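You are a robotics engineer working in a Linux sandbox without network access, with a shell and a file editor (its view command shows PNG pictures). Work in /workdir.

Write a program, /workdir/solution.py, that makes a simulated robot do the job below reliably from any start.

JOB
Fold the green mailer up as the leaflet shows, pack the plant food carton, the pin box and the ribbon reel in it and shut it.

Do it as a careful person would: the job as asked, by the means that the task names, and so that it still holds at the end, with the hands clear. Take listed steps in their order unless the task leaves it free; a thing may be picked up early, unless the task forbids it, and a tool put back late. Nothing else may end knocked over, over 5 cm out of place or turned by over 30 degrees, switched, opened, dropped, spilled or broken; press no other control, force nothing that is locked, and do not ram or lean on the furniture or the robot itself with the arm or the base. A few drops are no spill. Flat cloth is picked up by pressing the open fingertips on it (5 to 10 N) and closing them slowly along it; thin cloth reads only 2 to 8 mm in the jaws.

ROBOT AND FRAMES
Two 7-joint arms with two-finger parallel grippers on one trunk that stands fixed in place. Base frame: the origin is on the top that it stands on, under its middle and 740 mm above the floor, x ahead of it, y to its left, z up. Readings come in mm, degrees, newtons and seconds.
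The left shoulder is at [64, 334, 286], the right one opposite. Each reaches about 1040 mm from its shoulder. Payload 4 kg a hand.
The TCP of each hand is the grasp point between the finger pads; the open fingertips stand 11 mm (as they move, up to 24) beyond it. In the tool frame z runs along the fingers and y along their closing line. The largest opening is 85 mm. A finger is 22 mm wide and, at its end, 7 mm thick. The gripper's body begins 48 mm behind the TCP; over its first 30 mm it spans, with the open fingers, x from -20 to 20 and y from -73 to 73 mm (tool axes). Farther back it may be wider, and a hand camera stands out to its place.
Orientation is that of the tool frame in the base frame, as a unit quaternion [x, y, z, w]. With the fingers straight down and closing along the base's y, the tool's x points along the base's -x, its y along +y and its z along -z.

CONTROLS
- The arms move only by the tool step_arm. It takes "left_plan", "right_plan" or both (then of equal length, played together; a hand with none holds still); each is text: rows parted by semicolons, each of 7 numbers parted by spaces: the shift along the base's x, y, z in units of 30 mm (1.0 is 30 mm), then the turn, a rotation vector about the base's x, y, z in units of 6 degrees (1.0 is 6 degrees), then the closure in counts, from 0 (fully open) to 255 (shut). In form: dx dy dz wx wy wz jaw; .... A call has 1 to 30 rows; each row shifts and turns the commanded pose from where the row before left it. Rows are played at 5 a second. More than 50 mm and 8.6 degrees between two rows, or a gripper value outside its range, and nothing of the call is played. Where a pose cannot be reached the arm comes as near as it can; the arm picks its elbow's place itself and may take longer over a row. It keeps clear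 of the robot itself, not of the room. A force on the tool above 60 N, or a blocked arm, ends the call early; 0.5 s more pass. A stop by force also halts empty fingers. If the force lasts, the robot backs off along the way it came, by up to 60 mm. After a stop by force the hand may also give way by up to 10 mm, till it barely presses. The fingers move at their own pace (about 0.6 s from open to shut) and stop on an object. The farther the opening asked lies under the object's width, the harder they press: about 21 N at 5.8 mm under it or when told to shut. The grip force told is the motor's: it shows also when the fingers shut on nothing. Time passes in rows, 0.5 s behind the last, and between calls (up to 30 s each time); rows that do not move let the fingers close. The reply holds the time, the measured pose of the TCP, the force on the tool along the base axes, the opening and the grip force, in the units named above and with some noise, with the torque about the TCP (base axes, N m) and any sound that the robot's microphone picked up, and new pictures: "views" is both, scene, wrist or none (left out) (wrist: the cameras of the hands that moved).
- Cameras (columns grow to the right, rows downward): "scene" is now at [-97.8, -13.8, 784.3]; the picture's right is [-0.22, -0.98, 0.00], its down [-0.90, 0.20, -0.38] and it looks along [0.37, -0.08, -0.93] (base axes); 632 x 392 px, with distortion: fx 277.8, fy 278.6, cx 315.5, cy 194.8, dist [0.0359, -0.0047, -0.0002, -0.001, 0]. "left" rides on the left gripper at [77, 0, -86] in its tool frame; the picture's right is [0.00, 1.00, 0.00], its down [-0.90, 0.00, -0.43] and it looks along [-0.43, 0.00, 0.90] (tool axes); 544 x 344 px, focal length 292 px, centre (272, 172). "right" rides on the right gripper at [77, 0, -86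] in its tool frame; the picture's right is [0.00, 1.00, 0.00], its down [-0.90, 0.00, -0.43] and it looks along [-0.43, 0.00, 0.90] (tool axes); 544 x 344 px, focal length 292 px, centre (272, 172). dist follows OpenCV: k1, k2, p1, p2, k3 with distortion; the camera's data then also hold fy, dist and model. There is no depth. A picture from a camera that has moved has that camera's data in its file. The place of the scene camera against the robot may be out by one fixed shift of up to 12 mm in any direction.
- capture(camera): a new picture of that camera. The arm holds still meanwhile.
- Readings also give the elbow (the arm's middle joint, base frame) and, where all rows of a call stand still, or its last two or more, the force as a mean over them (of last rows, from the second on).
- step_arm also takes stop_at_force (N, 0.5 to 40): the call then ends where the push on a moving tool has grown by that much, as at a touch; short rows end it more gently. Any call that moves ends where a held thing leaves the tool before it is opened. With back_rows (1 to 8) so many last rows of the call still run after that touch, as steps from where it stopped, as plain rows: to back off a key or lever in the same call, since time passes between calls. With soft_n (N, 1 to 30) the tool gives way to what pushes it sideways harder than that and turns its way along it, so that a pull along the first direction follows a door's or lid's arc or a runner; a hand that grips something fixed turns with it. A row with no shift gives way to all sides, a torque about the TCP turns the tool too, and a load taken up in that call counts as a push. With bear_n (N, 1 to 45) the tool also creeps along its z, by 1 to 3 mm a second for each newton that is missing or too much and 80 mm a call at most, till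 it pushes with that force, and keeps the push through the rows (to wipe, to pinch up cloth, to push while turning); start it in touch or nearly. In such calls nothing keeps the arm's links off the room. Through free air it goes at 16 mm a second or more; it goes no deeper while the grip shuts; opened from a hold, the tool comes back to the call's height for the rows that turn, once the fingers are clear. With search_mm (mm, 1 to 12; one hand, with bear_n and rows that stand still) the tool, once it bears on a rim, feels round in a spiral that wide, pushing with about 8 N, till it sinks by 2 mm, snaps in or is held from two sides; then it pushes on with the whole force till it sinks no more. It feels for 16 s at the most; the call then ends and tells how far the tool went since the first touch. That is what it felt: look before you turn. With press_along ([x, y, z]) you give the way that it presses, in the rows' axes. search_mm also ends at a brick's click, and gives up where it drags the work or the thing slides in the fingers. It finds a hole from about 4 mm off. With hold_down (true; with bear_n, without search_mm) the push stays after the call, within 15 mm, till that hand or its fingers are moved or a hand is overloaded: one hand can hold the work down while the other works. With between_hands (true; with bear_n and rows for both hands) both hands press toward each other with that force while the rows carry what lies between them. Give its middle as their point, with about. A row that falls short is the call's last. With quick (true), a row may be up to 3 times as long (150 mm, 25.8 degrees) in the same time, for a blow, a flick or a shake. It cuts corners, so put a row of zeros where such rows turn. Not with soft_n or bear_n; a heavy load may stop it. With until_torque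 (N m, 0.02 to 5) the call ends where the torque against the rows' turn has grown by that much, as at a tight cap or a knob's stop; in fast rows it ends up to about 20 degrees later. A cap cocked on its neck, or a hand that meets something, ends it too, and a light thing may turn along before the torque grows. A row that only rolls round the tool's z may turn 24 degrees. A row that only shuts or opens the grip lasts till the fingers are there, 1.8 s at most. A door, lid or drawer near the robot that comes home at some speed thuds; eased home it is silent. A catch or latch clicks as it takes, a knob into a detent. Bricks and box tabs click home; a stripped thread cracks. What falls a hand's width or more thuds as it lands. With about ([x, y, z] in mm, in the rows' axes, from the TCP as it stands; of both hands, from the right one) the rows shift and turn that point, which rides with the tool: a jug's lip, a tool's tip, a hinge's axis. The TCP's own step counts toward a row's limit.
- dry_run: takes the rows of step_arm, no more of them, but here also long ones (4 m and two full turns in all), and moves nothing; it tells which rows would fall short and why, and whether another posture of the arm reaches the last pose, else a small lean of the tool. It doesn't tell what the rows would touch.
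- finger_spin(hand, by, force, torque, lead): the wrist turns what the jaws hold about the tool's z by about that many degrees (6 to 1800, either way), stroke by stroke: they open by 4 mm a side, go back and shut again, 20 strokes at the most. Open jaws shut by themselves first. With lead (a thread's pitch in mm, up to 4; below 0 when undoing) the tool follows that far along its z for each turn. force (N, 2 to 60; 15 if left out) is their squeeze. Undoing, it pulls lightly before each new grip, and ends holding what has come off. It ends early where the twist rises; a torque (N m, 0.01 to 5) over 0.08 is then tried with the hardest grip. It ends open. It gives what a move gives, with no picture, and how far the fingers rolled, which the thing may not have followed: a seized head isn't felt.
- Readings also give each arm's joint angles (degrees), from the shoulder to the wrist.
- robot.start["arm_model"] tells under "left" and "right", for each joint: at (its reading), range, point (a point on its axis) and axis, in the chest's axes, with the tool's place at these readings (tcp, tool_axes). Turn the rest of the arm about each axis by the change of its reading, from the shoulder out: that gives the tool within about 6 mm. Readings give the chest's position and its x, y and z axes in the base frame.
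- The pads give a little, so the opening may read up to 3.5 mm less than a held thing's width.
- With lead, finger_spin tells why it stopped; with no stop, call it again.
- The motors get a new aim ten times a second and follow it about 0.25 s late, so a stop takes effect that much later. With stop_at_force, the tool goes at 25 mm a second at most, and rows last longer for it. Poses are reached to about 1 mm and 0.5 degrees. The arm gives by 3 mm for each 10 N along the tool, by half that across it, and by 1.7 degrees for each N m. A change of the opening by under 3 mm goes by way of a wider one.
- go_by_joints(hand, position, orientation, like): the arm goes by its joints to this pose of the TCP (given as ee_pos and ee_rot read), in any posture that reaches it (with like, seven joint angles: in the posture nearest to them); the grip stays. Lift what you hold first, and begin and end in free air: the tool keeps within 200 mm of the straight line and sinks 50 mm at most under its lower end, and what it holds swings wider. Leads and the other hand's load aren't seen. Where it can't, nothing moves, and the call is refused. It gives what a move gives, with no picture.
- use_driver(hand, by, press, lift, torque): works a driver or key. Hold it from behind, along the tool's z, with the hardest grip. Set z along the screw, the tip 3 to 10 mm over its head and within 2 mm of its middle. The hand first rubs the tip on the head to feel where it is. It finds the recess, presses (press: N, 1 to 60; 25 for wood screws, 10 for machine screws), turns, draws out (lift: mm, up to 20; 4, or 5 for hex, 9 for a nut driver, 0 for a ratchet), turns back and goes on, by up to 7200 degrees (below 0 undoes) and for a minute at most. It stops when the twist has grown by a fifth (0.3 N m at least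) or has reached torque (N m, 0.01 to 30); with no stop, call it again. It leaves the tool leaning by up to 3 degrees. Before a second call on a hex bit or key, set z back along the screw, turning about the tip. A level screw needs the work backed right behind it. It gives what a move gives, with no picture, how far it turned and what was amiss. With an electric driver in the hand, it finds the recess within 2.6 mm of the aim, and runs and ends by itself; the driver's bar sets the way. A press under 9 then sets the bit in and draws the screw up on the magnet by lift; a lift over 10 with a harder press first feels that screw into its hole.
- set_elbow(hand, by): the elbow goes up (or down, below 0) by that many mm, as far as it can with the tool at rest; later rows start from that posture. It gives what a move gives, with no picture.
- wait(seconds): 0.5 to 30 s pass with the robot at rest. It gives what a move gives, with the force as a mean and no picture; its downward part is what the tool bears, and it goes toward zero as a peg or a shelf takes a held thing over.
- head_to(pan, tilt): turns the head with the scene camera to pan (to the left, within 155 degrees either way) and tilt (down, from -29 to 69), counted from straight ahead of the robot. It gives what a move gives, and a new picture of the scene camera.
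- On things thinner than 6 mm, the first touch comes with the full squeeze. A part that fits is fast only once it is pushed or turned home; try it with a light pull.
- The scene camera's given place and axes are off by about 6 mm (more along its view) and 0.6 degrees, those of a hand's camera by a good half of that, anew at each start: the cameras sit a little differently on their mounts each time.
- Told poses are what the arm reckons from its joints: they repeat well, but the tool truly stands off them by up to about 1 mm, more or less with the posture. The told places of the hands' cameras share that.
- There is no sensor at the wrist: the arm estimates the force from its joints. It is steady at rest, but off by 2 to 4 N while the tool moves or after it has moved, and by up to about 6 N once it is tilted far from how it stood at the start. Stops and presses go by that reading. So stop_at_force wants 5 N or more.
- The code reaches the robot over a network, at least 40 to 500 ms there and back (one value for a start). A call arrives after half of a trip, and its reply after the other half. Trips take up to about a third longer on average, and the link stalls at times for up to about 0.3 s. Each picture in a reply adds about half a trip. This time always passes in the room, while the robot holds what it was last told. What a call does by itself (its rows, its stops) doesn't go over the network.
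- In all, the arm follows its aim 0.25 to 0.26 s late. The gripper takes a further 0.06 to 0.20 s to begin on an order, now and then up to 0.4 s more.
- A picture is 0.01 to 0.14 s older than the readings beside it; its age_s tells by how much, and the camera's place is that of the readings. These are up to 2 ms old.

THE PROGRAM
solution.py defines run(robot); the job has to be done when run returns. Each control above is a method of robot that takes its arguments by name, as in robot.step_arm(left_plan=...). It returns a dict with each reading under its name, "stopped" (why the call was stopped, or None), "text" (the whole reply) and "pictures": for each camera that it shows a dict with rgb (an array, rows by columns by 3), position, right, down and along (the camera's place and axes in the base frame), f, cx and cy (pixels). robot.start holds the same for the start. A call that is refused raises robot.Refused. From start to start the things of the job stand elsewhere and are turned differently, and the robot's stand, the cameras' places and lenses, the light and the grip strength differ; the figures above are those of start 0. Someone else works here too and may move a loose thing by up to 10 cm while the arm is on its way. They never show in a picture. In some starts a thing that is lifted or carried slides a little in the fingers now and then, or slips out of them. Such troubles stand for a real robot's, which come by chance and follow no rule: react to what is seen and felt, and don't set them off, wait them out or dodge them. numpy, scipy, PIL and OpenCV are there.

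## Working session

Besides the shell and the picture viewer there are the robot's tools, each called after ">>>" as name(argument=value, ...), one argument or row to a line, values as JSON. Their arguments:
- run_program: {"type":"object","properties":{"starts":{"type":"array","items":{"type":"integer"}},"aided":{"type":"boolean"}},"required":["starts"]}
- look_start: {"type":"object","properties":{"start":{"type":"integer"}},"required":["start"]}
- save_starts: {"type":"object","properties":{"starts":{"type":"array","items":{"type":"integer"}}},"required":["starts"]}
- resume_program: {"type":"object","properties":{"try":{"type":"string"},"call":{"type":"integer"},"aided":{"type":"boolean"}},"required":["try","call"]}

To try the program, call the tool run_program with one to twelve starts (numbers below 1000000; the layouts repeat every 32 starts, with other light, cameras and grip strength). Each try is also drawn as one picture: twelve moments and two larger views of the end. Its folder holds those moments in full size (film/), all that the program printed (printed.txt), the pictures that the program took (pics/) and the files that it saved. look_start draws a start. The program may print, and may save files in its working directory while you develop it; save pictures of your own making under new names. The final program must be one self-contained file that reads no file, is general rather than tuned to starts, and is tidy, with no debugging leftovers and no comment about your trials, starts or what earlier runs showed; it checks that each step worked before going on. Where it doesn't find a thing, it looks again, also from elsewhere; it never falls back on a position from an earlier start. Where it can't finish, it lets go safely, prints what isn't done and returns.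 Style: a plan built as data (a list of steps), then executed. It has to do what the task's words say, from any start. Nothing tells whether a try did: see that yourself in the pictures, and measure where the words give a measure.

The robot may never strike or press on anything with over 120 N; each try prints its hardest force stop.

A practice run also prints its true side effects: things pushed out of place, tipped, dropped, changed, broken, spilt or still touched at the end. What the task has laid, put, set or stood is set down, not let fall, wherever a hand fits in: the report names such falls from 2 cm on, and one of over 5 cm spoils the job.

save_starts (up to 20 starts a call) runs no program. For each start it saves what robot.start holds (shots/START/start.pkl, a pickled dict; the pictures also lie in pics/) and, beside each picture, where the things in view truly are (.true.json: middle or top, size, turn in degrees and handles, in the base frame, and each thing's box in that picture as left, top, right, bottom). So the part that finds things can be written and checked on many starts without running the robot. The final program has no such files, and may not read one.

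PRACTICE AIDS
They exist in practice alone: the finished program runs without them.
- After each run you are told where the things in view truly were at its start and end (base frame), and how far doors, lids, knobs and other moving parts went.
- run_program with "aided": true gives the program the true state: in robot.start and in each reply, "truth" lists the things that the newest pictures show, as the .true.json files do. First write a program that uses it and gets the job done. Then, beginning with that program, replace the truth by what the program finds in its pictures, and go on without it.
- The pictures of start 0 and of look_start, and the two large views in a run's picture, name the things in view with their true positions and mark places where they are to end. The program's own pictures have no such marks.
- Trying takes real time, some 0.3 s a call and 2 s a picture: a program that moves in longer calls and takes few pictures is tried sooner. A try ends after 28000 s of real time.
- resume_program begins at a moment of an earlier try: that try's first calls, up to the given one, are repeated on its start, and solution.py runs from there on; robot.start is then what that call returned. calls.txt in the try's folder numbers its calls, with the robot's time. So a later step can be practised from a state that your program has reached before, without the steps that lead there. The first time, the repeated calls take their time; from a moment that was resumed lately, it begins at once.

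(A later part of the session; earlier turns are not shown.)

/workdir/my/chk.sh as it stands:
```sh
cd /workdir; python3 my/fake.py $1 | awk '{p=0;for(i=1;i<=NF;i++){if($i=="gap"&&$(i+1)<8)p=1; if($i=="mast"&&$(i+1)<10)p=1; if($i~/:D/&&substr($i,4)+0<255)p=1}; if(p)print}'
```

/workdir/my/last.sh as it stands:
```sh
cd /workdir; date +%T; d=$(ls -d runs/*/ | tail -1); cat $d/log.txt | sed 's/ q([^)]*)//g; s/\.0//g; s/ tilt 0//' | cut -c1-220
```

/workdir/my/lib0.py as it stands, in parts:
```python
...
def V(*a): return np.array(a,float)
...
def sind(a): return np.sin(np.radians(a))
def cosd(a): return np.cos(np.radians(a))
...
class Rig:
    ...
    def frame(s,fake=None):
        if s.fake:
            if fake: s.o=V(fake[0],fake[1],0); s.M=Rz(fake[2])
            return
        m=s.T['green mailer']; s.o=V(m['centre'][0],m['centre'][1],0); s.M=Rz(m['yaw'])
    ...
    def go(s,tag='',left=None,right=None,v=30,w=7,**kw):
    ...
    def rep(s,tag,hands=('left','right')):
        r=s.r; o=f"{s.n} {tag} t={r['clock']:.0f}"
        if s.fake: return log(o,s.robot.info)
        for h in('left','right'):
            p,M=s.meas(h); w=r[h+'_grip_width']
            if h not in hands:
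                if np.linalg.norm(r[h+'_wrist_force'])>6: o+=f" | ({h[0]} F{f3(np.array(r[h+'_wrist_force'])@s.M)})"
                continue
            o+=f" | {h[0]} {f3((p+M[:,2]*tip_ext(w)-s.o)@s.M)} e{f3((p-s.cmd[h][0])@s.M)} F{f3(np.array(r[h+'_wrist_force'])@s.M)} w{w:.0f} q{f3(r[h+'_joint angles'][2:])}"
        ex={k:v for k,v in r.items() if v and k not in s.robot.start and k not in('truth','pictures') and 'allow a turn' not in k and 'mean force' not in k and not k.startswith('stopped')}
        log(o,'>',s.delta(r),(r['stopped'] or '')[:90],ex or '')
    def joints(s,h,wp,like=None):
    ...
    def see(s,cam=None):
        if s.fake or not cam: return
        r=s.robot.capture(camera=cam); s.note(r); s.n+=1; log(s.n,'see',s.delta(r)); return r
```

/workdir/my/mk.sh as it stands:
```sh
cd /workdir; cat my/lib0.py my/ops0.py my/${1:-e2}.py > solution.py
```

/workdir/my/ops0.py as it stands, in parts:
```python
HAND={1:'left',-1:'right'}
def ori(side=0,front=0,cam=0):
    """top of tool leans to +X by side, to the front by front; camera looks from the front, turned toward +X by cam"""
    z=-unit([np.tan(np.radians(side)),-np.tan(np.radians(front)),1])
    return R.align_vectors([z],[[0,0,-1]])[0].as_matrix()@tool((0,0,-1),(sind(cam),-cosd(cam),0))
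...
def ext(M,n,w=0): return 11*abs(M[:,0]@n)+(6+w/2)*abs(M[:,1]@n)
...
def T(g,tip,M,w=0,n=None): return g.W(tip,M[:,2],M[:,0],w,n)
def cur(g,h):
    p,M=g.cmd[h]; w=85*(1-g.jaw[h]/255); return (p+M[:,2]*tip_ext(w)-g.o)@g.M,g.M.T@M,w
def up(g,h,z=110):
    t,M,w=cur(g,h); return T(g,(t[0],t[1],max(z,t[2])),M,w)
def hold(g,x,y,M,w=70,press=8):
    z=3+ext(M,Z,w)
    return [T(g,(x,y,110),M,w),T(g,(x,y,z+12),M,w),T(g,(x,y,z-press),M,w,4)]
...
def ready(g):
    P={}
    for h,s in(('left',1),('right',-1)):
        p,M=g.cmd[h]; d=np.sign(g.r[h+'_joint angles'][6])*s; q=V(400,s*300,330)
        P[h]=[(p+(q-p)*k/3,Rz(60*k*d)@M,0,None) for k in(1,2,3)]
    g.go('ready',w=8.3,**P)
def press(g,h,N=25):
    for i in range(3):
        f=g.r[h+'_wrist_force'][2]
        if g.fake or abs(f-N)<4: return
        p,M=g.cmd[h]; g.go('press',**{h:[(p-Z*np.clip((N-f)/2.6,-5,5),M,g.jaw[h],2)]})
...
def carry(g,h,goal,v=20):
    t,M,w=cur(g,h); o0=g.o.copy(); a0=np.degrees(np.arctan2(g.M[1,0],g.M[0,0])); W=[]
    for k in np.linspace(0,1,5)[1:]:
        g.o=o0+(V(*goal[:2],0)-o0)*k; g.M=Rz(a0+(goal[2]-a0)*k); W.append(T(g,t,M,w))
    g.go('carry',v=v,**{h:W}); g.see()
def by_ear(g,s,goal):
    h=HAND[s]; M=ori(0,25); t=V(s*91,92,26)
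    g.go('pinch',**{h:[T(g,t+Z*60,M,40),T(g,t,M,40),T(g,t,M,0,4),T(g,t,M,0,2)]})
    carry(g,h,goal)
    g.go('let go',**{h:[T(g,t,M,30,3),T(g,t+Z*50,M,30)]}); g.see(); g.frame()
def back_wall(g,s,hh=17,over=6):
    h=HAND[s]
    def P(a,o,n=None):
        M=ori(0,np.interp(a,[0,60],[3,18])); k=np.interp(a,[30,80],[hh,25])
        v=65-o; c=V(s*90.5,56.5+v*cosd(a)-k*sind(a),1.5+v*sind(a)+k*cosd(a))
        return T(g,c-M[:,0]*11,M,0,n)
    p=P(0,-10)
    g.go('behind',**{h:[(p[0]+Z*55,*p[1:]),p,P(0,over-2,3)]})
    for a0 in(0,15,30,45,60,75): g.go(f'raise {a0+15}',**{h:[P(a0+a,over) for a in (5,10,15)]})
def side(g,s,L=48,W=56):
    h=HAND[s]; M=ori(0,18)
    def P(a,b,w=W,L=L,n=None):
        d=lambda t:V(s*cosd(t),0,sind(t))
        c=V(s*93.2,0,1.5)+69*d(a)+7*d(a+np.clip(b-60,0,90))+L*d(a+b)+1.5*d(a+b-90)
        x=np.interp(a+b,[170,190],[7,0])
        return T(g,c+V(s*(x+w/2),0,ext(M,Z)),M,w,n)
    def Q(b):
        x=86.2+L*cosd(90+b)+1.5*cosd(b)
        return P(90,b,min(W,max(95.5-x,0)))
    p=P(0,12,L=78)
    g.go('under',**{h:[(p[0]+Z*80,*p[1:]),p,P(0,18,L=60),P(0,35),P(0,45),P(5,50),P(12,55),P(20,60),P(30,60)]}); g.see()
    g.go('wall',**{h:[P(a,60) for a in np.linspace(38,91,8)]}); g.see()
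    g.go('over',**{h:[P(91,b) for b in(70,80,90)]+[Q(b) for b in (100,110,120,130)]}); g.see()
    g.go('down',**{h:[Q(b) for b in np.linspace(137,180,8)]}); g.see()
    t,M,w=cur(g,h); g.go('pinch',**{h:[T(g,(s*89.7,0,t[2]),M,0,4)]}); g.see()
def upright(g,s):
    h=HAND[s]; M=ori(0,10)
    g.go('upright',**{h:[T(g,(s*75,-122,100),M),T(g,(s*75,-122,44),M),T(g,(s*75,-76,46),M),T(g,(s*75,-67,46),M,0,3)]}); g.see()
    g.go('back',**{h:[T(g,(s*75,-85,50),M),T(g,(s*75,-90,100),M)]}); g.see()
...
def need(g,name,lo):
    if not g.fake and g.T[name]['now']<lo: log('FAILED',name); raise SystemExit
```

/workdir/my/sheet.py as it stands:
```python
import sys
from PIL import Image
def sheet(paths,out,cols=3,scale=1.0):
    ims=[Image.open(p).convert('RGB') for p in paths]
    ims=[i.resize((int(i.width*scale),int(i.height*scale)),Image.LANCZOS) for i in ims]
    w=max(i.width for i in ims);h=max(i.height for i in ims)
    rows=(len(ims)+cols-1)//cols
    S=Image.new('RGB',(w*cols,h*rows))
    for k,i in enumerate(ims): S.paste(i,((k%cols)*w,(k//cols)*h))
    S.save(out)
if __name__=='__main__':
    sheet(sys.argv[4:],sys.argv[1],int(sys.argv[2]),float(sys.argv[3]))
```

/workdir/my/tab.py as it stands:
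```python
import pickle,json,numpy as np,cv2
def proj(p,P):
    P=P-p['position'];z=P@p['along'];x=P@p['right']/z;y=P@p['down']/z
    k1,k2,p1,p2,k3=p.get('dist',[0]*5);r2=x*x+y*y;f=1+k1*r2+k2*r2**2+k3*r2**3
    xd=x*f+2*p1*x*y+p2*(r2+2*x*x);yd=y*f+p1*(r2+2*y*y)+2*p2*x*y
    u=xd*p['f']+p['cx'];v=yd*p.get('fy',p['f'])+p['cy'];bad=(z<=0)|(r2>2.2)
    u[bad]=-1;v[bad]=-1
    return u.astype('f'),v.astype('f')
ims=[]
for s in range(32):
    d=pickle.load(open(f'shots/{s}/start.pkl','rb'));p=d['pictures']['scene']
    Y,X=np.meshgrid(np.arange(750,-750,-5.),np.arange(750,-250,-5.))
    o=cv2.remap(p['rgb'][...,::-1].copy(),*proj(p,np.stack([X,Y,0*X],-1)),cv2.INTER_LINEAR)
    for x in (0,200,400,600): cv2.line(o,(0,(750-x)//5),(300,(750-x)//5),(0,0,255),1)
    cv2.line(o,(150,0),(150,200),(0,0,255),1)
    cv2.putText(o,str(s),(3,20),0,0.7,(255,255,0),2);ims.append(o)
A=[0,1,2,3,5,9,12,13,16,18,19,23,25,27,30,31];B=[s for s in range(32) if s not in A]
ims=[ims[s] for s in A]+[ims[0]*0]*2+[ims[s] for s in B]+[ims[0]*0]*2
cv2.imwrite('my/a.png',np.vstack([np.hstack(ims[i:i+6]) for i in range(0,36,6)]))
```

View /workdir/my/a.png

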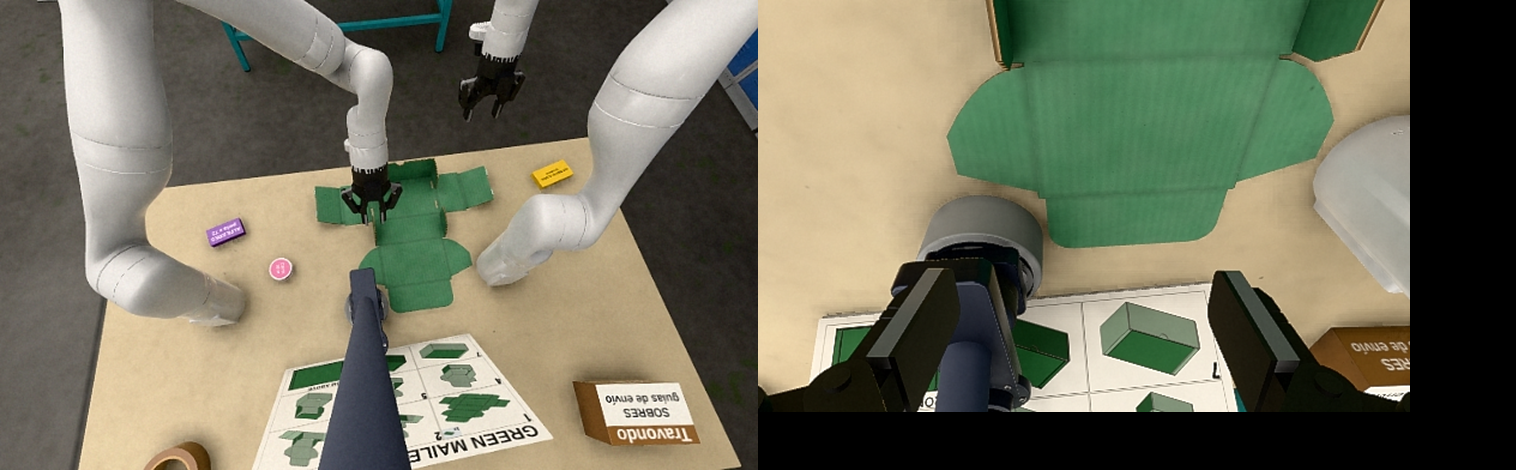

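```bash
cd /workdir; cat > my/ortho.py <<'E'
import json,sys,numpy as np,cv2
def proj(p,P):
    P=P-np.array(p['position']);z=P@p['along'];x=P@p['right']/z;y=P@p['down']/z
    k1,k2,p1,p2,k3=p.get('dist',[0]*5);r2=x*x+y*y;f=1+k1*r2+k2*r2**2+k3*r2**3
    xd=x*f+2*p1*x*y+p2*(r2+2*x*x);yd=y*f+p1*(r2+2*y*y)+2*p2*x*y
    u=xd*p['f']+p['cx'];v=yd*p.get('fy',p['f'])+p['cy'];bad=(z<=0)|(r2>2.2)
    u[bad]=-1;v[bad]=-1
    return u.astype('f'),v.astype('f')
def ortho(png,x0,x1,y0,y1,z=0,sc=2,step=20):
    p=json.load(open(png[:-3]+'json')); im=cv2.imread(png)
    Y,X=np.meshgrid(np.arange(y1,y0,-1/sc),np.arange(x1,x0,-1/sc))
    o=cv2.remap(im,*proj(p,np.stack([X,Y,0*X+z],-1)),cv2.INTER_CUBIC)
    px=lambda x,y:(int((y1-y)*sc),int((x1-x)*sc))
    for x in range(x0,x1,step):
        cv2.putText(o,str(x),px(x,y1),0,0.35,(0,0,255))
        for y in range(y0,y1,step): cv2.circle(o,px(x,y),1,(0,0,255),-1)
    for y in range(y0,y1,step*2): cv2.putText(o,str(y),px(x1-6,y+6),0,0.35,(0,0,255))
    for c,r in(((0,0),52),((60,330),46),((60,-330),46)): cv2.circle(o,px(*c),int(r*sc),(255,0,0),1)
    return o
if __name__=='__main__': cv2.imwrite('my/a.png',ortho(sys.argv[1],*map(int,sys.argv[2:])))
E
python3 my/ortho.py $(ls runs/023_start27/pics/*_left.png | tail -1) -100 200 -420 120 0 2; python3 my/tab.py; cp my/a.png my/b.png;  python3 my/ortho.py $(ls runs/023_start27/pics/*_left.png | tail -1) -100 200 -420 120 0 2
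```

```text
(no output)
```

View /workdir/my/a.png

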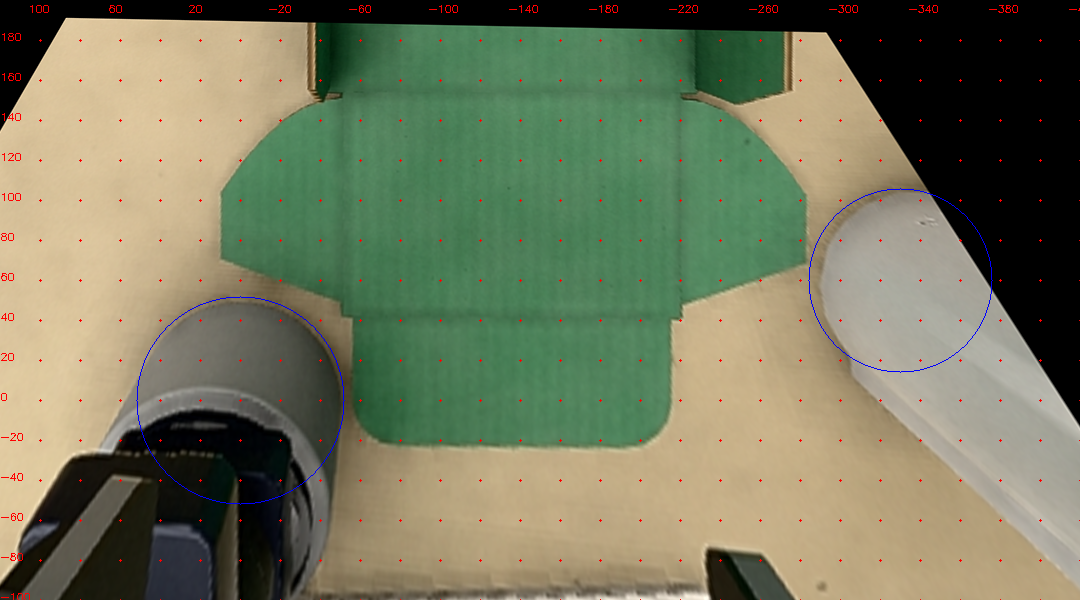

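View /workdir/my/b.png

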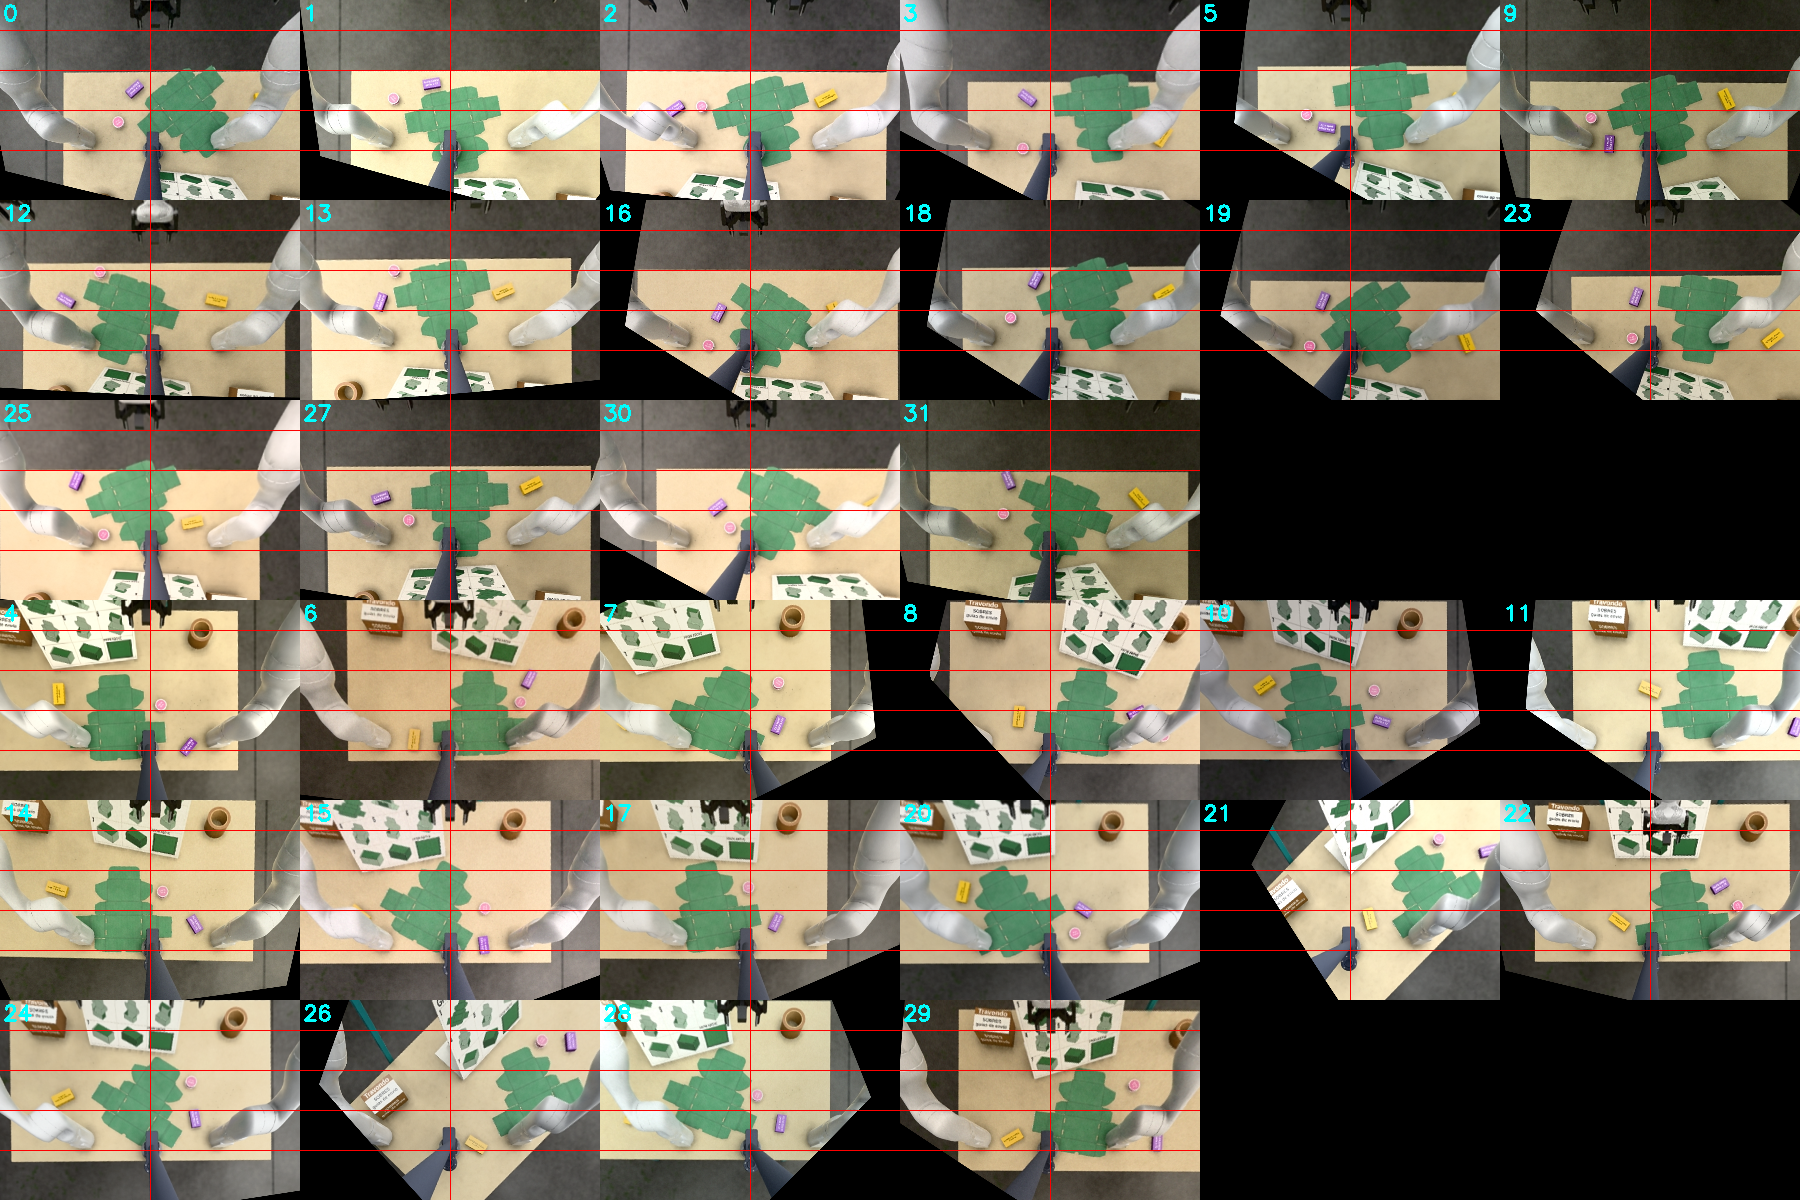

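```bash
cd /workdir; sed -i "s/(r\['stopped'\] or '')\[:90\]/(r['stopped'] or '')[:300]/; s/and 'mean force' not in k/and 'mean force' not in k and 'so far' not in k/" my/lib0.py; sed -i 's/cut -c1-220/cut -c1-420/' my/last.sh
cat > my/e3.py <<'E'
def run(robot):
    d=-1; g=Rig(robot); g.see('scene'); g.frame((280,-135,90)); A=HAND[d]; B=HAND[-d]
    if g.fake: ready(g); g.go(left=[T(g,(91,92,76),ori(0,25))])
    by_ear(g,-d,(305,142*d,90))
    g.go('hold',**{A:hold(g,23*d,0,ori(0,12),50)}); press(g,A,32)
    g.frame(); back_wall(g,-d); press(g,B,18); need(g,'back wall',80)
    g.go('up',**{A:[up(g,A,20),T(g,(d*45,0,50),ori(0,15),50),T(g,(d*60,0,90),ori(0,15),50)]}); g.frame()
    side(g,d); g.see(A)
E
sh my/mk.sh e3; sh my/chk.sh 27
```

```text
6 hold t=20 r:D356 q5 11 q6 29-75 q7 23 gap 7 mast 135 leaf -24
14 up t=33 r:D359 q5 10 q6 33-49 q7 19 gap 6 mast 181 leaf -13
```

>>> resume_program(
  try="runs/021_start27",
  call=67,
  aided=true,
)

```text
start 27: the program ran to its end; ended at 182 s after 22 calls; force stops 0; side effects: sample box left front ear is still touched; sample box right back ear is still touched; sample box left back ear is still touched; picture: runs/024_start27/film.png
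truly, at the start (base frame, mm): green mailer middle [252.0, -53.0, 2.0], turned 93.0 degrees; plant food carton middle [298.0, -399.0, 8.0], turned 116.0 degrees; green mailer inside top [248.0, -53.0, 3.0], turned 93.0 degrees; pin box middle [242.0, 330.0, 8.0], turned 108.0 degrees; ribbon reel middle [133.0, 195.0, 8.0], turned 179.0 degrees; green mailer right front ear middle [337.0, 66.0, 2.0], turned to -0.0 degrees (shut 90.0, open 0.0); green mailer right inner wall middle [243.0, 150.0, 2.0], turned to 0.0 degrees (shut 90.0, open 0.0); green mailer right wall top middle [245.0, 113.0, 2.0], turned to 0.0 degrees (shut 90.0, open 0.0); green mailer right outer wall middle [247.0, 75.0, 2.0], turned to -0.0 degrees (shut 90.0, open 0.0); green mailer front wall middle [343.0, -49.0, 2.0], turned to 0.0 degrees (shut 90.0, open 0.0); green mailer left front ear middle [347.0, -164.0, 2.0], turned to -0.0 degrees (shut 90.0, open 0.0); green mailer left inner wall middle [261.0, -256.0, 2.0], turned to 0.0 degrees (shut 90.0, open 0.0); green mailer right back ear middle [158.0, 58.0, 2.0], turned to 0.0 degrees (shut 90.0, open 0.0); green mailer left wall top middle [260.0, -218.0, 2.0], turned to 0.0 degrees (shut 90.0, open 0.0); green mailer left outer wall middle [258.0, -181.0, 2.0], turned to -0.0 degrees (shut 90.0, open 0.0); green mailer back wall middle [161.0, -57.0, 2.0], turned to -0.0 degrees (shut 90.0, open 0.0)
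truly, at the end (base frame, mm): green mailer middle [314.0, -125.0, 2.0], turned 86.0 degrees; plant food carton middle [290.0, -550.0, 8.0], turned 106.0 degrees; pin box middle [242.0, 330.0, 8.0], turned 108.0 degrees; ribbon reel middle [125.0, 196.0, 8.0], turned -177.0 degrees; green mailer left front ear middle [348.0, -226.0, 39.0], turned to 71.2 degrees (shut 90.0, open 0.0); green mailer left back ear middle [271.0, -221.0, 38.0], turned to 70.8 degrees (shut 90.0, open 0.0); green mailer left outer wall middle [307.0, -253.0, 2.0], turned to 0.1 degrees (shut 90.0, open 0.0); green mailer right lid wing middle [246.0, -13.0, 124.0], turned to 0.1 degrees (shut 90.0, open 0.0); green mailer right back ear middle [278.0, -47.0, 37.0], turned to 123.9 degrees (shut 90.0, open 0.0); green mailer left wall top middle [304.0, -291.0, 2.0], turned to -0.7 degrees (shut 90.0, open 0.0); green mailer lid middle [239.0, -121.0, 124.0], turned to -0.7 degrees (shut 90.0, open 0.0); green mailer back wall middle [253.0, -122.0, 36.0], turned to 81.7 degrees (shut 90.0, open 0.0); green mailer left inner wall middle [302.0, -325.0, 17.0], turned to 26.8 degrees (shut 90.0, open 0.0); green mailer left lid wing middle [233.0, -228.0, 124.0], turned to 0.4 degrees (shut 90.0, open 0.0); green mailer right outer wall middle [322.0, 2.0, 2.0], turned to 0.1 degrees (shut 90.0, open 0.0); green mailer front wall middle [377.0, -129.0, 35.0], turned to 79.0 degrees (shut 90.0, open 0.0)
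truly, parts that move: green mailer right front ear turns from 90 (shut) to 0 (open) degrees: -0 at the start, -0 to -0 on the way, -0 at the end; green mailer right inner wall turns from 90 (shut) to 0 (open) degrees: 0 at the start, 0 to 27.6 on the way, 27.3 at the end; green mailer right wall top turns from 90 (shut) to 0 (open) degrees: 0 at the start, 0 to 0 on the way, -0 at the end; green mailer right outer wall turns from 90 (shut) to 0 (open) degrees: -0 at the start, -0 to 0.4 on the way, 0.1 at the end; green mailer front wall turns from 90 (shut) to 0 (open) degrees: 0 at the start, 0 to 79.2 on the way, 79 at the end; green mailer left front ear turns from 90 (shut) to 0 (open) degrees: -0 at the start, -0 to 89.8 on the way, 71.2 at the end; green mailer left inner wall turns from 90 (shut) to 0 (open) degrees: 0 at the start, 0 to 26.8 on the way, 26.8 at the end; green mailer right back ear turns from 90 (shut) to 0 (open) degrees: 0 at the start, 0 to 124.1 on the way, 123.9 at the end
```

```bash
cd /workdir; sh my/last.sh
```

```text
16:16:52
1 see  @=280,-133,2,90,0 RBE=90 RIW=28 FW=79 LFE=90 LIW=26 LBE=91
2 pinch t=148 | l (91,92,25) e(0,0,-1) F(-1,-1,1) w3 >   
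3 carry t=149 | l (92,92,26) e(0,0,0) F(0,1,0) w3 >  @=304,-141,2,89,0  
4 let go t=151 | l (92,92,76) e(1,0,0) F(-1,1,0) w30 >   
5 hold t=155 | r (-22,0,4) e(1,0,7) F(-3,2,19) w49 >   
6 press t=157 | r (-22,0,3) e(1,0,11) F(-3,3,30) w53 >   
7 behind t=159 | l (91,131,19) e(1,3,0) F(-2,5,3) w0 | (r F(-4,2,29)) >   
8 raise 15 t=160 | l (92,123,34) e(1,3,-1) F(0,6,0) w0 | (r F(-4,1,28)) >  @=307,-140,2,88,0 RBE=94 BW=10  
9 raise 30 t=161 | l (92,114,47) e(1,4,-1) F(0,6,-1) w0 | (r F(-4,1,28)) >  BW=21  
10 raise 45 t=163 | l (91,100,60) e(1,4,0) F(-1,8,5) w0 | (r F(-4,1,28)) >  BW=36  
11 raise 60 t=164 | l (90,81,70) e(0,3,3) F(-2,8,7) w0 | (r F(-4,1,27)) >  BW=53  
12 raise 75 t=165 | l (90,60,73) e(-1,1,5) F(-1,3,12) w0 | (r F(-4,1,27)) >  BW=71  
13 raise 90 t=166 | l (89,40,70) e(-2,-2,6) F(-1,-1,14) w0 | (r F(-4,1,27)) >  RBE=96 BW=88  
14 press t=167 | l (89,39,69) e(-2,-3,7) F(-2,-2,16) w0 | (r F(-4,1,28)) >   
16 up* t=170 | r (-61,0,91) e(-1,0,1) F(-1,0,0) w50 >  @=310,-142,2,87,0 RBE=94 BW=84  
17 under t=174 | r (-195,1,91) e(0,1,0) F(0,-1,0) w56 >  @=314,-125,2,87,0 RBE=124 BW=82  
18 wall t=176 | r (-86,0,105) e(0,0,0) F(-1,0,0) w56 >   
19 over t=178 | r (-73,1,46) e(0,0,-1) F(0,-1,1) w47 >   
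20 down t=180 | r (-90,0,25) e(0,0,-1) F(0,-1,0) w10 >  LFE=75 LBE=74  
21 pinch t=182 | r (-90,1,25) e(-1,0,0) F(0,-1,0) w4 >  LFE=71 LBE=71  
22 see 
```

```bash
cd /workdir
python3 - <<'E'
s=open('my/ops0.py').read()
a=s.index("def side("); b=s.index("def upright(")
s=s[:a]+'''def side(g,s,L=48,W=56,Y=0):
    h=HAND[s]; M=ori(0,18)
    def P(a,b,w=W,off=0,n=None):
        d=lambda t:V(s*cosd(t),0,sind(t))
        c=V(s*93.2,Y,1.5)+69*d(a)+7*d(a+np.clip(b-60,0,90))+1.5*d(a+b-90)
        c=c+L*d(a+b) if a+b>90 else c+66*d(a+b)-(66-L)*Z
        x=np.interp(a+b,[170,190],[7,0])
        return T(g,c+V(s*(x+w/2+off),0,ext(M,Z)),M,w,n)
    def Q(b):
        x=86.2+L*cosd(90+b)+1.5*cosd(b)
        return P(90,b,min(W,max(95.5-x,0)))
    p=P(0,22,off=10)
    g.go('under',**{h:[(p[0]+Z*90,*p[1:]),p,P(0,25),P(0,33),P(0,42),P(0,50),P(5,55),P(12,60),P(20,60),P(30,60)]})
    g.go('wall',**{h:[P(a,60) for a in np.linspace(38,91,8)]}); g.see(h)
    g.go('over',**{h:[P(91,b) for b in(70,80,90)]})
    g.go('over',**{h:[Q(b) for b in (100,110,120,130)]})
    g.go('down',**{h:[Q(b) for b in np.linspace(137,160,4)]})
    g.go('down',**{h:[Q(b) for b in np.linspace(165,180,4)]})
    t,M,w=cur(g,h); g.go('pinch',**{h:[T(g,(s*89.7,Y,t[2]),M,0,4)]})
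def take_ear(g,s,goal):
    h=HAND[s]; o=HAND[-s]; M=ori(0,15); t=V(s*90,28,8)
    g.go('take',**{h:[T(g,t+V(0,-22,82),M,30),T(g,t,M,30),T(g,t,M,0,4),T(g,t,M,0,2)]})
    u,N,w=cur(g,o); g.go('off',**{o:[T(g,u+V(0,-8,30),N),T(g,u+V(-s*260,-60,70),N,56)]})
    carry(g,h,goal)
    g.go('down',**{h:[T(g,t-Z*10,M,0,3)]}); press(g,h,30)
'''+s[b:]
s=s.replace("for a0 in(0,15,30,45,60,75): g.go(f'raise {a0+15}',**{h:[P(a0+a,over) for a in (5,10,15)]})","g.go('raise',**{h:[P(a,over) for a in np.linspace(5,95,19)]})")
open('my/ops0.py','w').write(s)
E
cat > my/e3.py <<'E'
def run(robot):
    d=-1; g=Rig(robot); g.see('scene'); g.frame((305,-140,90)); A=HAND[d]; B=HAND[-d]
    if g.fake: ready(g); g.go(left=[T(g,(89,39,69),ori(0,18))],right=[T(g,(-23,0,3),ori(0,12),50)])
    g.go('up',**{A:[up(g,A,20),T(g,(d*30,0,50),ori(0,15),40),T(g,(d*50,0,90),ori(0,15),30)]}); g.frame()
    take_ear(g,d,(235,0,90)); g.see(B); g.frame()
    side(g,-d); g.see(B); g.see(A)
E
sh my/mk.sh e3; sh my/chk.sh 27;  sed -n 81p runs/024_start27/calls.txt
```

```text
3 up t=11 r:D360 q5 10 q6 33-50 q7 19 gap -2 mast 182 leaf -13
81 167.0 s step_arm
```

>>> resume_program(
  try="runs/024_start27",
  call=81,
  aided=true,
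)

```text
start 27: the program ran to its end; ended at 194 s after 19 calls; force stops 2, the hardest at 60 N; side effects: sample box is still touched; sample box left back ear is still touched; sample box right side is still touched; sample box right inner is still touched; sample box left side is still touched; picture: runs/025_start27/film.png
truly, at the start (base frame, mm): green mailer middle [252.0, -53.0, 2.0], turned 93.0 degrees; plant food carton middle [298.0, -399.0, 8.0], turned 116.0 degrees; green mailer inside top [248.0, -53.0, 3.0], turned 93.0 degrees; pin box middle [242.0, 330.0, 8.0], turned 108.0 degrees; ribbon reel middle [133.0, 195.0, 8.0], turned 179.0 degrees; green mailer right front ear middle [337.0, 66.0, 2.0], turned to -0.0 degrees (shut 90.0, open 0.0); green mailer right inner wall middle [243.0, 150.0, 2.0], turned to 0.0 degrees (shut 90.0, open 0.0); green mailer right wall top middle [245.0, 113.0, 2.0], turned to 0.0 degrees (shut 90.0, open 0.0); green mailer right outer wall middle [247.0, 75.0, 2.0], turned to -0.0 degrees (shut 90.0, open 0.0); green mailer front wall middle [343.0, -49.0, 2.0], turned to 0.0 degrees (shut 90.0, open 0.0); green mailer left front ear middle [347.0, -164.0, 2.0], turned to -0.0 degrees (shut 90.0, open 0.0); green mailer left inner wall middle [261.0, -256.0, 2.0], turned to 0.0 degrees (shut 90.0, open 0.0); green mailer right back ear middle [158.0, 58.0, 2.0], turned to 0.0 degrees (shut 90.0, open 0.0); green mailer left wall top middle [260.0, -218.0, 2.0], turned to 0.0 degrees (shut 90.0, open 0.0); green mailer left outer wall middle [258.0, -181.0, 2.0], turned to -0.0 degrees (shut 90.0, open 0.0); green mailer back wall middle [161.0, -57.0, 2.0], turned to -0.0 degrees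 (shut 90.0, open 0.0)
truly, at the end (base frame, mm): green mailer middle [246.0, -16.0, 2.0], turned 91.0 degrees; plant food carton middle [290.0, -550.0, 8.0], turned 106.0 degrees; green mailer inside top [242.0, -16.0, 3.0], turned 91.0 degrees; pin box middle [240.0, 339.0, 8.0], turned 106.0 degrees; ribbon reel middle [125.0, 196.0, 8.0], turned -177.0 degrees; green mailer right inner wall middle [245.0, 71.0, 40.0], turned to 122.1 degrees (shut 90.0, open 0.0); green mailer right outer wall middle [245.0, 77.0, 36.0], turned to 90.4 degrees (shut 90.0, open 0.0); green mailer left back ear middle [215.0, -107.0, 35.0], turned to 88.4 degrees (shut 90.0, open 0.0); green mailer right front ear middle [283.0, 74.0, 39.0], turned to 90.0 degrees (shut 90.0, open 0.0); green mailer right wall top middle [245.0, 74.0, 72.0], turned to 57.3 degrees (shut 90.0, open 0.0); green mailer left outer wall middle [247.0, -144.0, 2.0], turned to 0.0 degrees (shut 90.0, open 0.0); green mailer left front ear middle [285.0, -106.0, 39.0], turned to 89.5 degrees (shut 90.0, open 0.0); green mailer left wall top middle [248.0, -182.0, 2.0], turned to 0.2 degrees (shut 90.0, open 0.0); green mailer back wall middle [189.0, -17.0, 36.0], turned to 88.5 degrees (shut 90.0, open 0.0); green mailer left lid wing middle [187.0, -124.0, 125.0], turned to 0.3 degrees (shut 90.0, open 0.0); green mailer front wall middle [309.0, -15.0, 35.0], turned to 79.6 degrees (shut 90.0, open 0.0)
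truly, parts that move: green mailer right front ear turns from 90 (shut) to 0 (open) degrees: -0 at the start, -0 to 90 on the way, 90 at the end; green mailer right inner wall turns from 90 (shut) to 0 (open) degrees: 0 at the start, 0 to 125.6 on the way, 122.1 at the end; green mailer right wall top turns from 90 (shut) to 0 (open) degrees: 0 at the start, 0 to 57.3 on the way, 57.3 at the end; green mailer right outer wall turns from 90 (shut) to 0 (open) degrees: -0 at the start, -0 to 90.4 on the way, 90.4 at the end; green mailer front wall turns from 90 (shut) to 0 (open) degrees: 0 at the start, 0 to 79.6 on the way, 79.6 at the end; green mailer left front ear turns from 90 (shut) to 0 (open) degrees: -0 at the start, -0 to 89.8 on the way, 89.5 at the end; green mailer left inner wall turns from 90 (shut) to 0 (open) degrees: 0 at the start, 0 to 26.5 on the way, 25.6 at the end; green mailer right back ear turns from 90 (shut) to 0 (open) degrees: 0 at the start, 0 to 96.1 on the way, 89.9 at the end
```

```bash
cd /workdir; sh my/last.sh
```

```text
16:19:15
1 see  @=307,-140,2,88,0 RBE=96 FW=79 BW=88 LFE=90 RIW=27
2 up t=168 | (l F(-1,-2,15)) | r (-50,3,81) e(0,3,-9) F(0,-1,1) w30 >   
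3 take t=172 | (l F(-1,-2,15)) | r (-91,29,4) e(-1,1,-4) F(0,-3,18) w3 >  L=-2 LIW=26  
4 off t=175 | l (349,-11,132) e(2,4,-7) F(-1,0,1) w56 | (r F(1,-2,19)) >  @=305,-139,2,89,0 RBE=88  
5 carry t=176 | r (-160,-6,5) e(-70,-34,-3) F(-1,1,3) w3 >  @=267,-68,2,92,0 stopped in row 6 (right hand): the force on the tool passed its limit at 60 N (the readings are from after the stop); the commanded pose is now the measured one 
6 down t=178 | r (-108,17,5) e(-18,-10,7) F(0,-1,2) w3 >  @=247,-17,2,90,0 BW=87 stopped in row 3 (right hand): the force on the tool passed its limit at 60 N (the readings are from after the stop); the commanded pose is now the measured one 
7 press t=179 | r (-108,18,4) e(0,0,4) F(-1,0,15) w3 >   
8 press t=180 | r (-108,18,4) e(0,0,9) F(-2,1,29) w3 >   
9 see  RFE=88
10 under t=183 | l (199,3,84) e(3,3,-7) F(-1,0,2) w56 | (r F(-3,1,28)) >  RIW=61 RWT=12 ROW=23  
11 wall t=186 | l (88,3,99) e(2,3,-7) F(-2,1,2) w56 | (r F(-3,0,29)) >  ROW=86  
12 see  LBE=88
13 over t=187 | l (75,3,73) e(3,3,-7) F(-1,0,1) w56 | (r F(-2,1,27)) >  RIW=87 ROW=90 RFE=90 RBE=90  
14 over t=188 | l (76,3,39) e(3,3,-8) F(-2,1,4) w48 | (r F(-3,0,32)) >  RIW=126 RWT=10 BW=88  
15 down t=190 | l (84,3,23) e(2,3,-7) F(-4,0,3) w27 | (r F(-2,0,28)) >  RWT=37  
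16 down t=192 | l (89,3,19) e(-1,3,-7) F(-9,0,2) w13 | (r F(-2,0,30)) >  RIW=124 RWT=52  
17 pinch t=194 | l (91,3,18) e(1,3,-8) F(-6,0,0) w9 | (r F(-2,0,29)) >  RIW=122 RWT=57  
18 see 
19 see 
```

```bash
cd /workdir; python3 my/sheet.py my/b.png 2 1.2 $(ls runs/025_start27/pics/*.png | tail -4); cat > my/e3.py <<'E'
def run(robot):
    d=-1; g=Rig(robot); g.see('left'); g.frame(); A=HAND[d]; B=HAND[-d]
    t,M,w=cur(g,B)
    for k in range(1,8):
        g.go('deeper',left=[T(g,(90,0,18-2*k),M,9,2)])
        if g.r['left_wrist_force'][2]>30: break
    g.go('pinch',left=[T(g,(90,0,18-2*k),M,0,3)])
    g.go('open',left=[T(g,(90,0,18-2*k),M,30,3),T(g,(90,0,30),M,50,3)]); g.see('left')
E
sh my/mk.sh e3; sed -n 97p runs/025_start27/calls.txt
```

```text
97 191.5 s step_arm
```

>>> resume_program(
  try="runs/025_start27",
  call=97,
  aided=true,
)

```text
start 27: the program ran to its end; ended at 204 s after 12 calls; force stops 2, the hardest at 60 N; side effects: sample box is still touched; sample box left back ear is still touched; sample box right inner is still touched; sample box left side is still touched; picture: runs/026_start27/film.png
truly, at the start (base frame, mm): green mailer middle [252.0, -53.0, 2.0], turned 93.0 degrees; plant food carton middle [298.0, -399.0, 8.0], turned 116.0 degrees; green mailer inside top [248.0, -53.0, 3.0], turned 93.0 degrees; pin box middle [242.0, 330.0, 8.0], turned 108.0 degrees; ribbon reel middle [133.0, 195.0, 8.0], turned 179.0 degrees; green mailer right front ear middle [337.0, 66.0, 2.0], turned to -0.0 degrees (shut 90.0, open 0.0); green mailer right inner wall middle [243.0, 150.0, 2.0], turned to 0.0 degrees (shut 90.0, open 0.0); green mailer right wall top middle [245.0, 113.0, 2.0], turned to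 0.0 degrees (shut 90.0, open 0.0); green mailer right outer wall middle [247.0, 75.0, 2.0], turned to -0.0 degrees (shut 90.0, open 0.0); green mailer front wall middle [343.0, -49.0, 2.0], turned to 0.0 degrees (shut 90.0, open 0.0); green mailer left front ear middle [347.0, -164.0, 2.0], turned to -0.0 degrees (shut 90.0, open 0.0); green mailer left inner wall middle [261.0, -256.0, 2.0], turned to 0.0 degrees (shut 90.0, open 0.0); green mailer right back ear middle [158.0, 58.0, 2.0], turned to 0.0 degrees (shut 90.0, open 0.0); green mailer left wall top middle [260.0, -218.0, 2.0], turned to 0.0 degrees (shut 90.0, open 0.0); green mailer left outer wall middle [258.0, -181.0, 2.0], turned to -0.0 degrees (shut 90.0, open 0.0); green mailer back wall middle [161.0, -57.0, 2.0], turned to -0.0 degrees (shut 90.0, open 0.0)
truly, at the end (base frame, mm): green mailer middle [246.0, -15.0, 2.0], turned 91.0 degrees; plant food carton middle [290.0, -550.0, 8.0], turned 106.0 degrees; green mailer inside top [242.0, -15.0, 3.0], turned 91.0 degrees; pin box middle [240.0, 339.0, 8.0], turned 106.0 degrees; ribbon reel middle [125.0, 196.0, 8.0], turned -177.0 degrees; green mailer left back ear middle [215.0, -106.0, 36.0], turned to 88.3 degrees (shut 90.0, open 0.0); green mailer right outer wall middle [245.0, 79.0, 36.0], turned to 88.9 degrees (shut 90.0, open 0.0); green mailer right inner wall middle [246.0, 59.0, 46.0], turned to 107.8 degrees (shut 90.0, open 0.0); green mailer right wall top middle [246.0, 77.0, 73.0], turned to 45.4 degrees (shut 90.0, open 0.0); green mailer right front ear middle [282.0, 75.0, 38.0], turned to 89.3 degrees (shut 90.0, open 0.0); green mailer right back ear middle [213.0, 74.0, 36.0], turned to 90.1 degrees (shut 90.0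, open 0.0); green mailer left outer wall middle [248.0, -143.0, 2.0], turned to 0.0 degrees (shut 90.0, open 0.0); green mailer left front ear middle [284.0, -105.0, 38.0], turned to 89.5 degrees (shut 90.0, open 0.0); green mailer left wall top middle [248.0, -181.0, 2.0], turned to 0.1 degrees (shut 90.0, open 0.0); green mailer back wall middle [189.0, -16.0, 37.0], turned to 87.9 degrees (shut 90.0, open 0.0); green mailer right lid wing middle [184.0, 92.0, 126.0], turned to 0.1 degrees (shut 90.0, open 0.0)
truly, parts that move: green mailer right front ear turns from 90 (shut) to 0 (open) degrees: -0 at the start, -0 to 90 on the way, 89.3 at the end; green mailer right inner wall turns from 90 (shut) to 0 (open) degrees: 0 at the start, 0 to 125.6 on the way, 107.8 at the end; green mailer right wall top turns from 90 (shut) to 0 (open) degrees: 0 at the start, 0 to 59.8 on the way, 45.4 at the end; green mailer right outer wall turns from 90 (shut) to 0 (open) degrees: -0 at the start, -0 to 90.4 on the way, 88.9 at the end; green mailer front wall turns from 90 (shut) to 0 (open) degrees: 0 at the start, 0 to 80.5 on the way, 80.5 at the end; green mailer left front ear turns from 90 (shut) to 0 (open) degrees: -0 at the start, -0 to 89.8 on the way, 89.5 at the end; green mailer left inner wall turns from 90 (shut) to 0 (open) degrees: 0 at the start, 0 to 26.3 on the way, 25.6 at the end; green mailer right back ear turns from 90 (shut) to 0 (open) degrees: 0 at the start, 0 to 96 on the way, 90.1 at the end
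```

```bash
cd /workdir; sh my/last.sh
```

```text
16:21:05
1 see  @=246,-16,2,91,0 RIW=123 ROW=90 LBE=88 RWT=52 RFE=90 RBE=90 LFE=90 BW=88 FW=79
2 deeper t=193 | l (89,0,18) e(-1,0,2) F(-11,3,5) w11 | (r F(-1,0,27)) >  RWT=55  
3 deeper t=194 | l (90,0,17) e(0,0,3) F(-8,3,8) w10 | (r F(-1,0,27)) >  RIW=122  
4 deeper t=195 | l (90,-1,15) e(0,-1,3) F(-8,3,7) w10 | (r F(-1,2,26)) >  RWT=57  
6 deeper* t=197 | l (90,-1,13) e(0,-1,3) F(1,-1,7) w10 >  FW=80  
7 deeper t=198 | l (89,0,11) e(-1,0,3) F(1,-2,7) w10 >   
8 deeper t=199 | l (90,0,9) e(0,0,3) F(0,-1,6) w10 >  RIW=120 RWT=59  
9 deeper t=200 | l (90,0,9) e(0,0,5) F(-1,0,10) w10 >   
10 pinch t=201 | l (90,0,9) e(0,0,5) F(0,0,10) w10 >   
11 open t=203 | l (90,0,30) e(0,0,0) F(-3,1,1) w50 >  ROW=89 RIW=108 RWT=45  
12 see 
```

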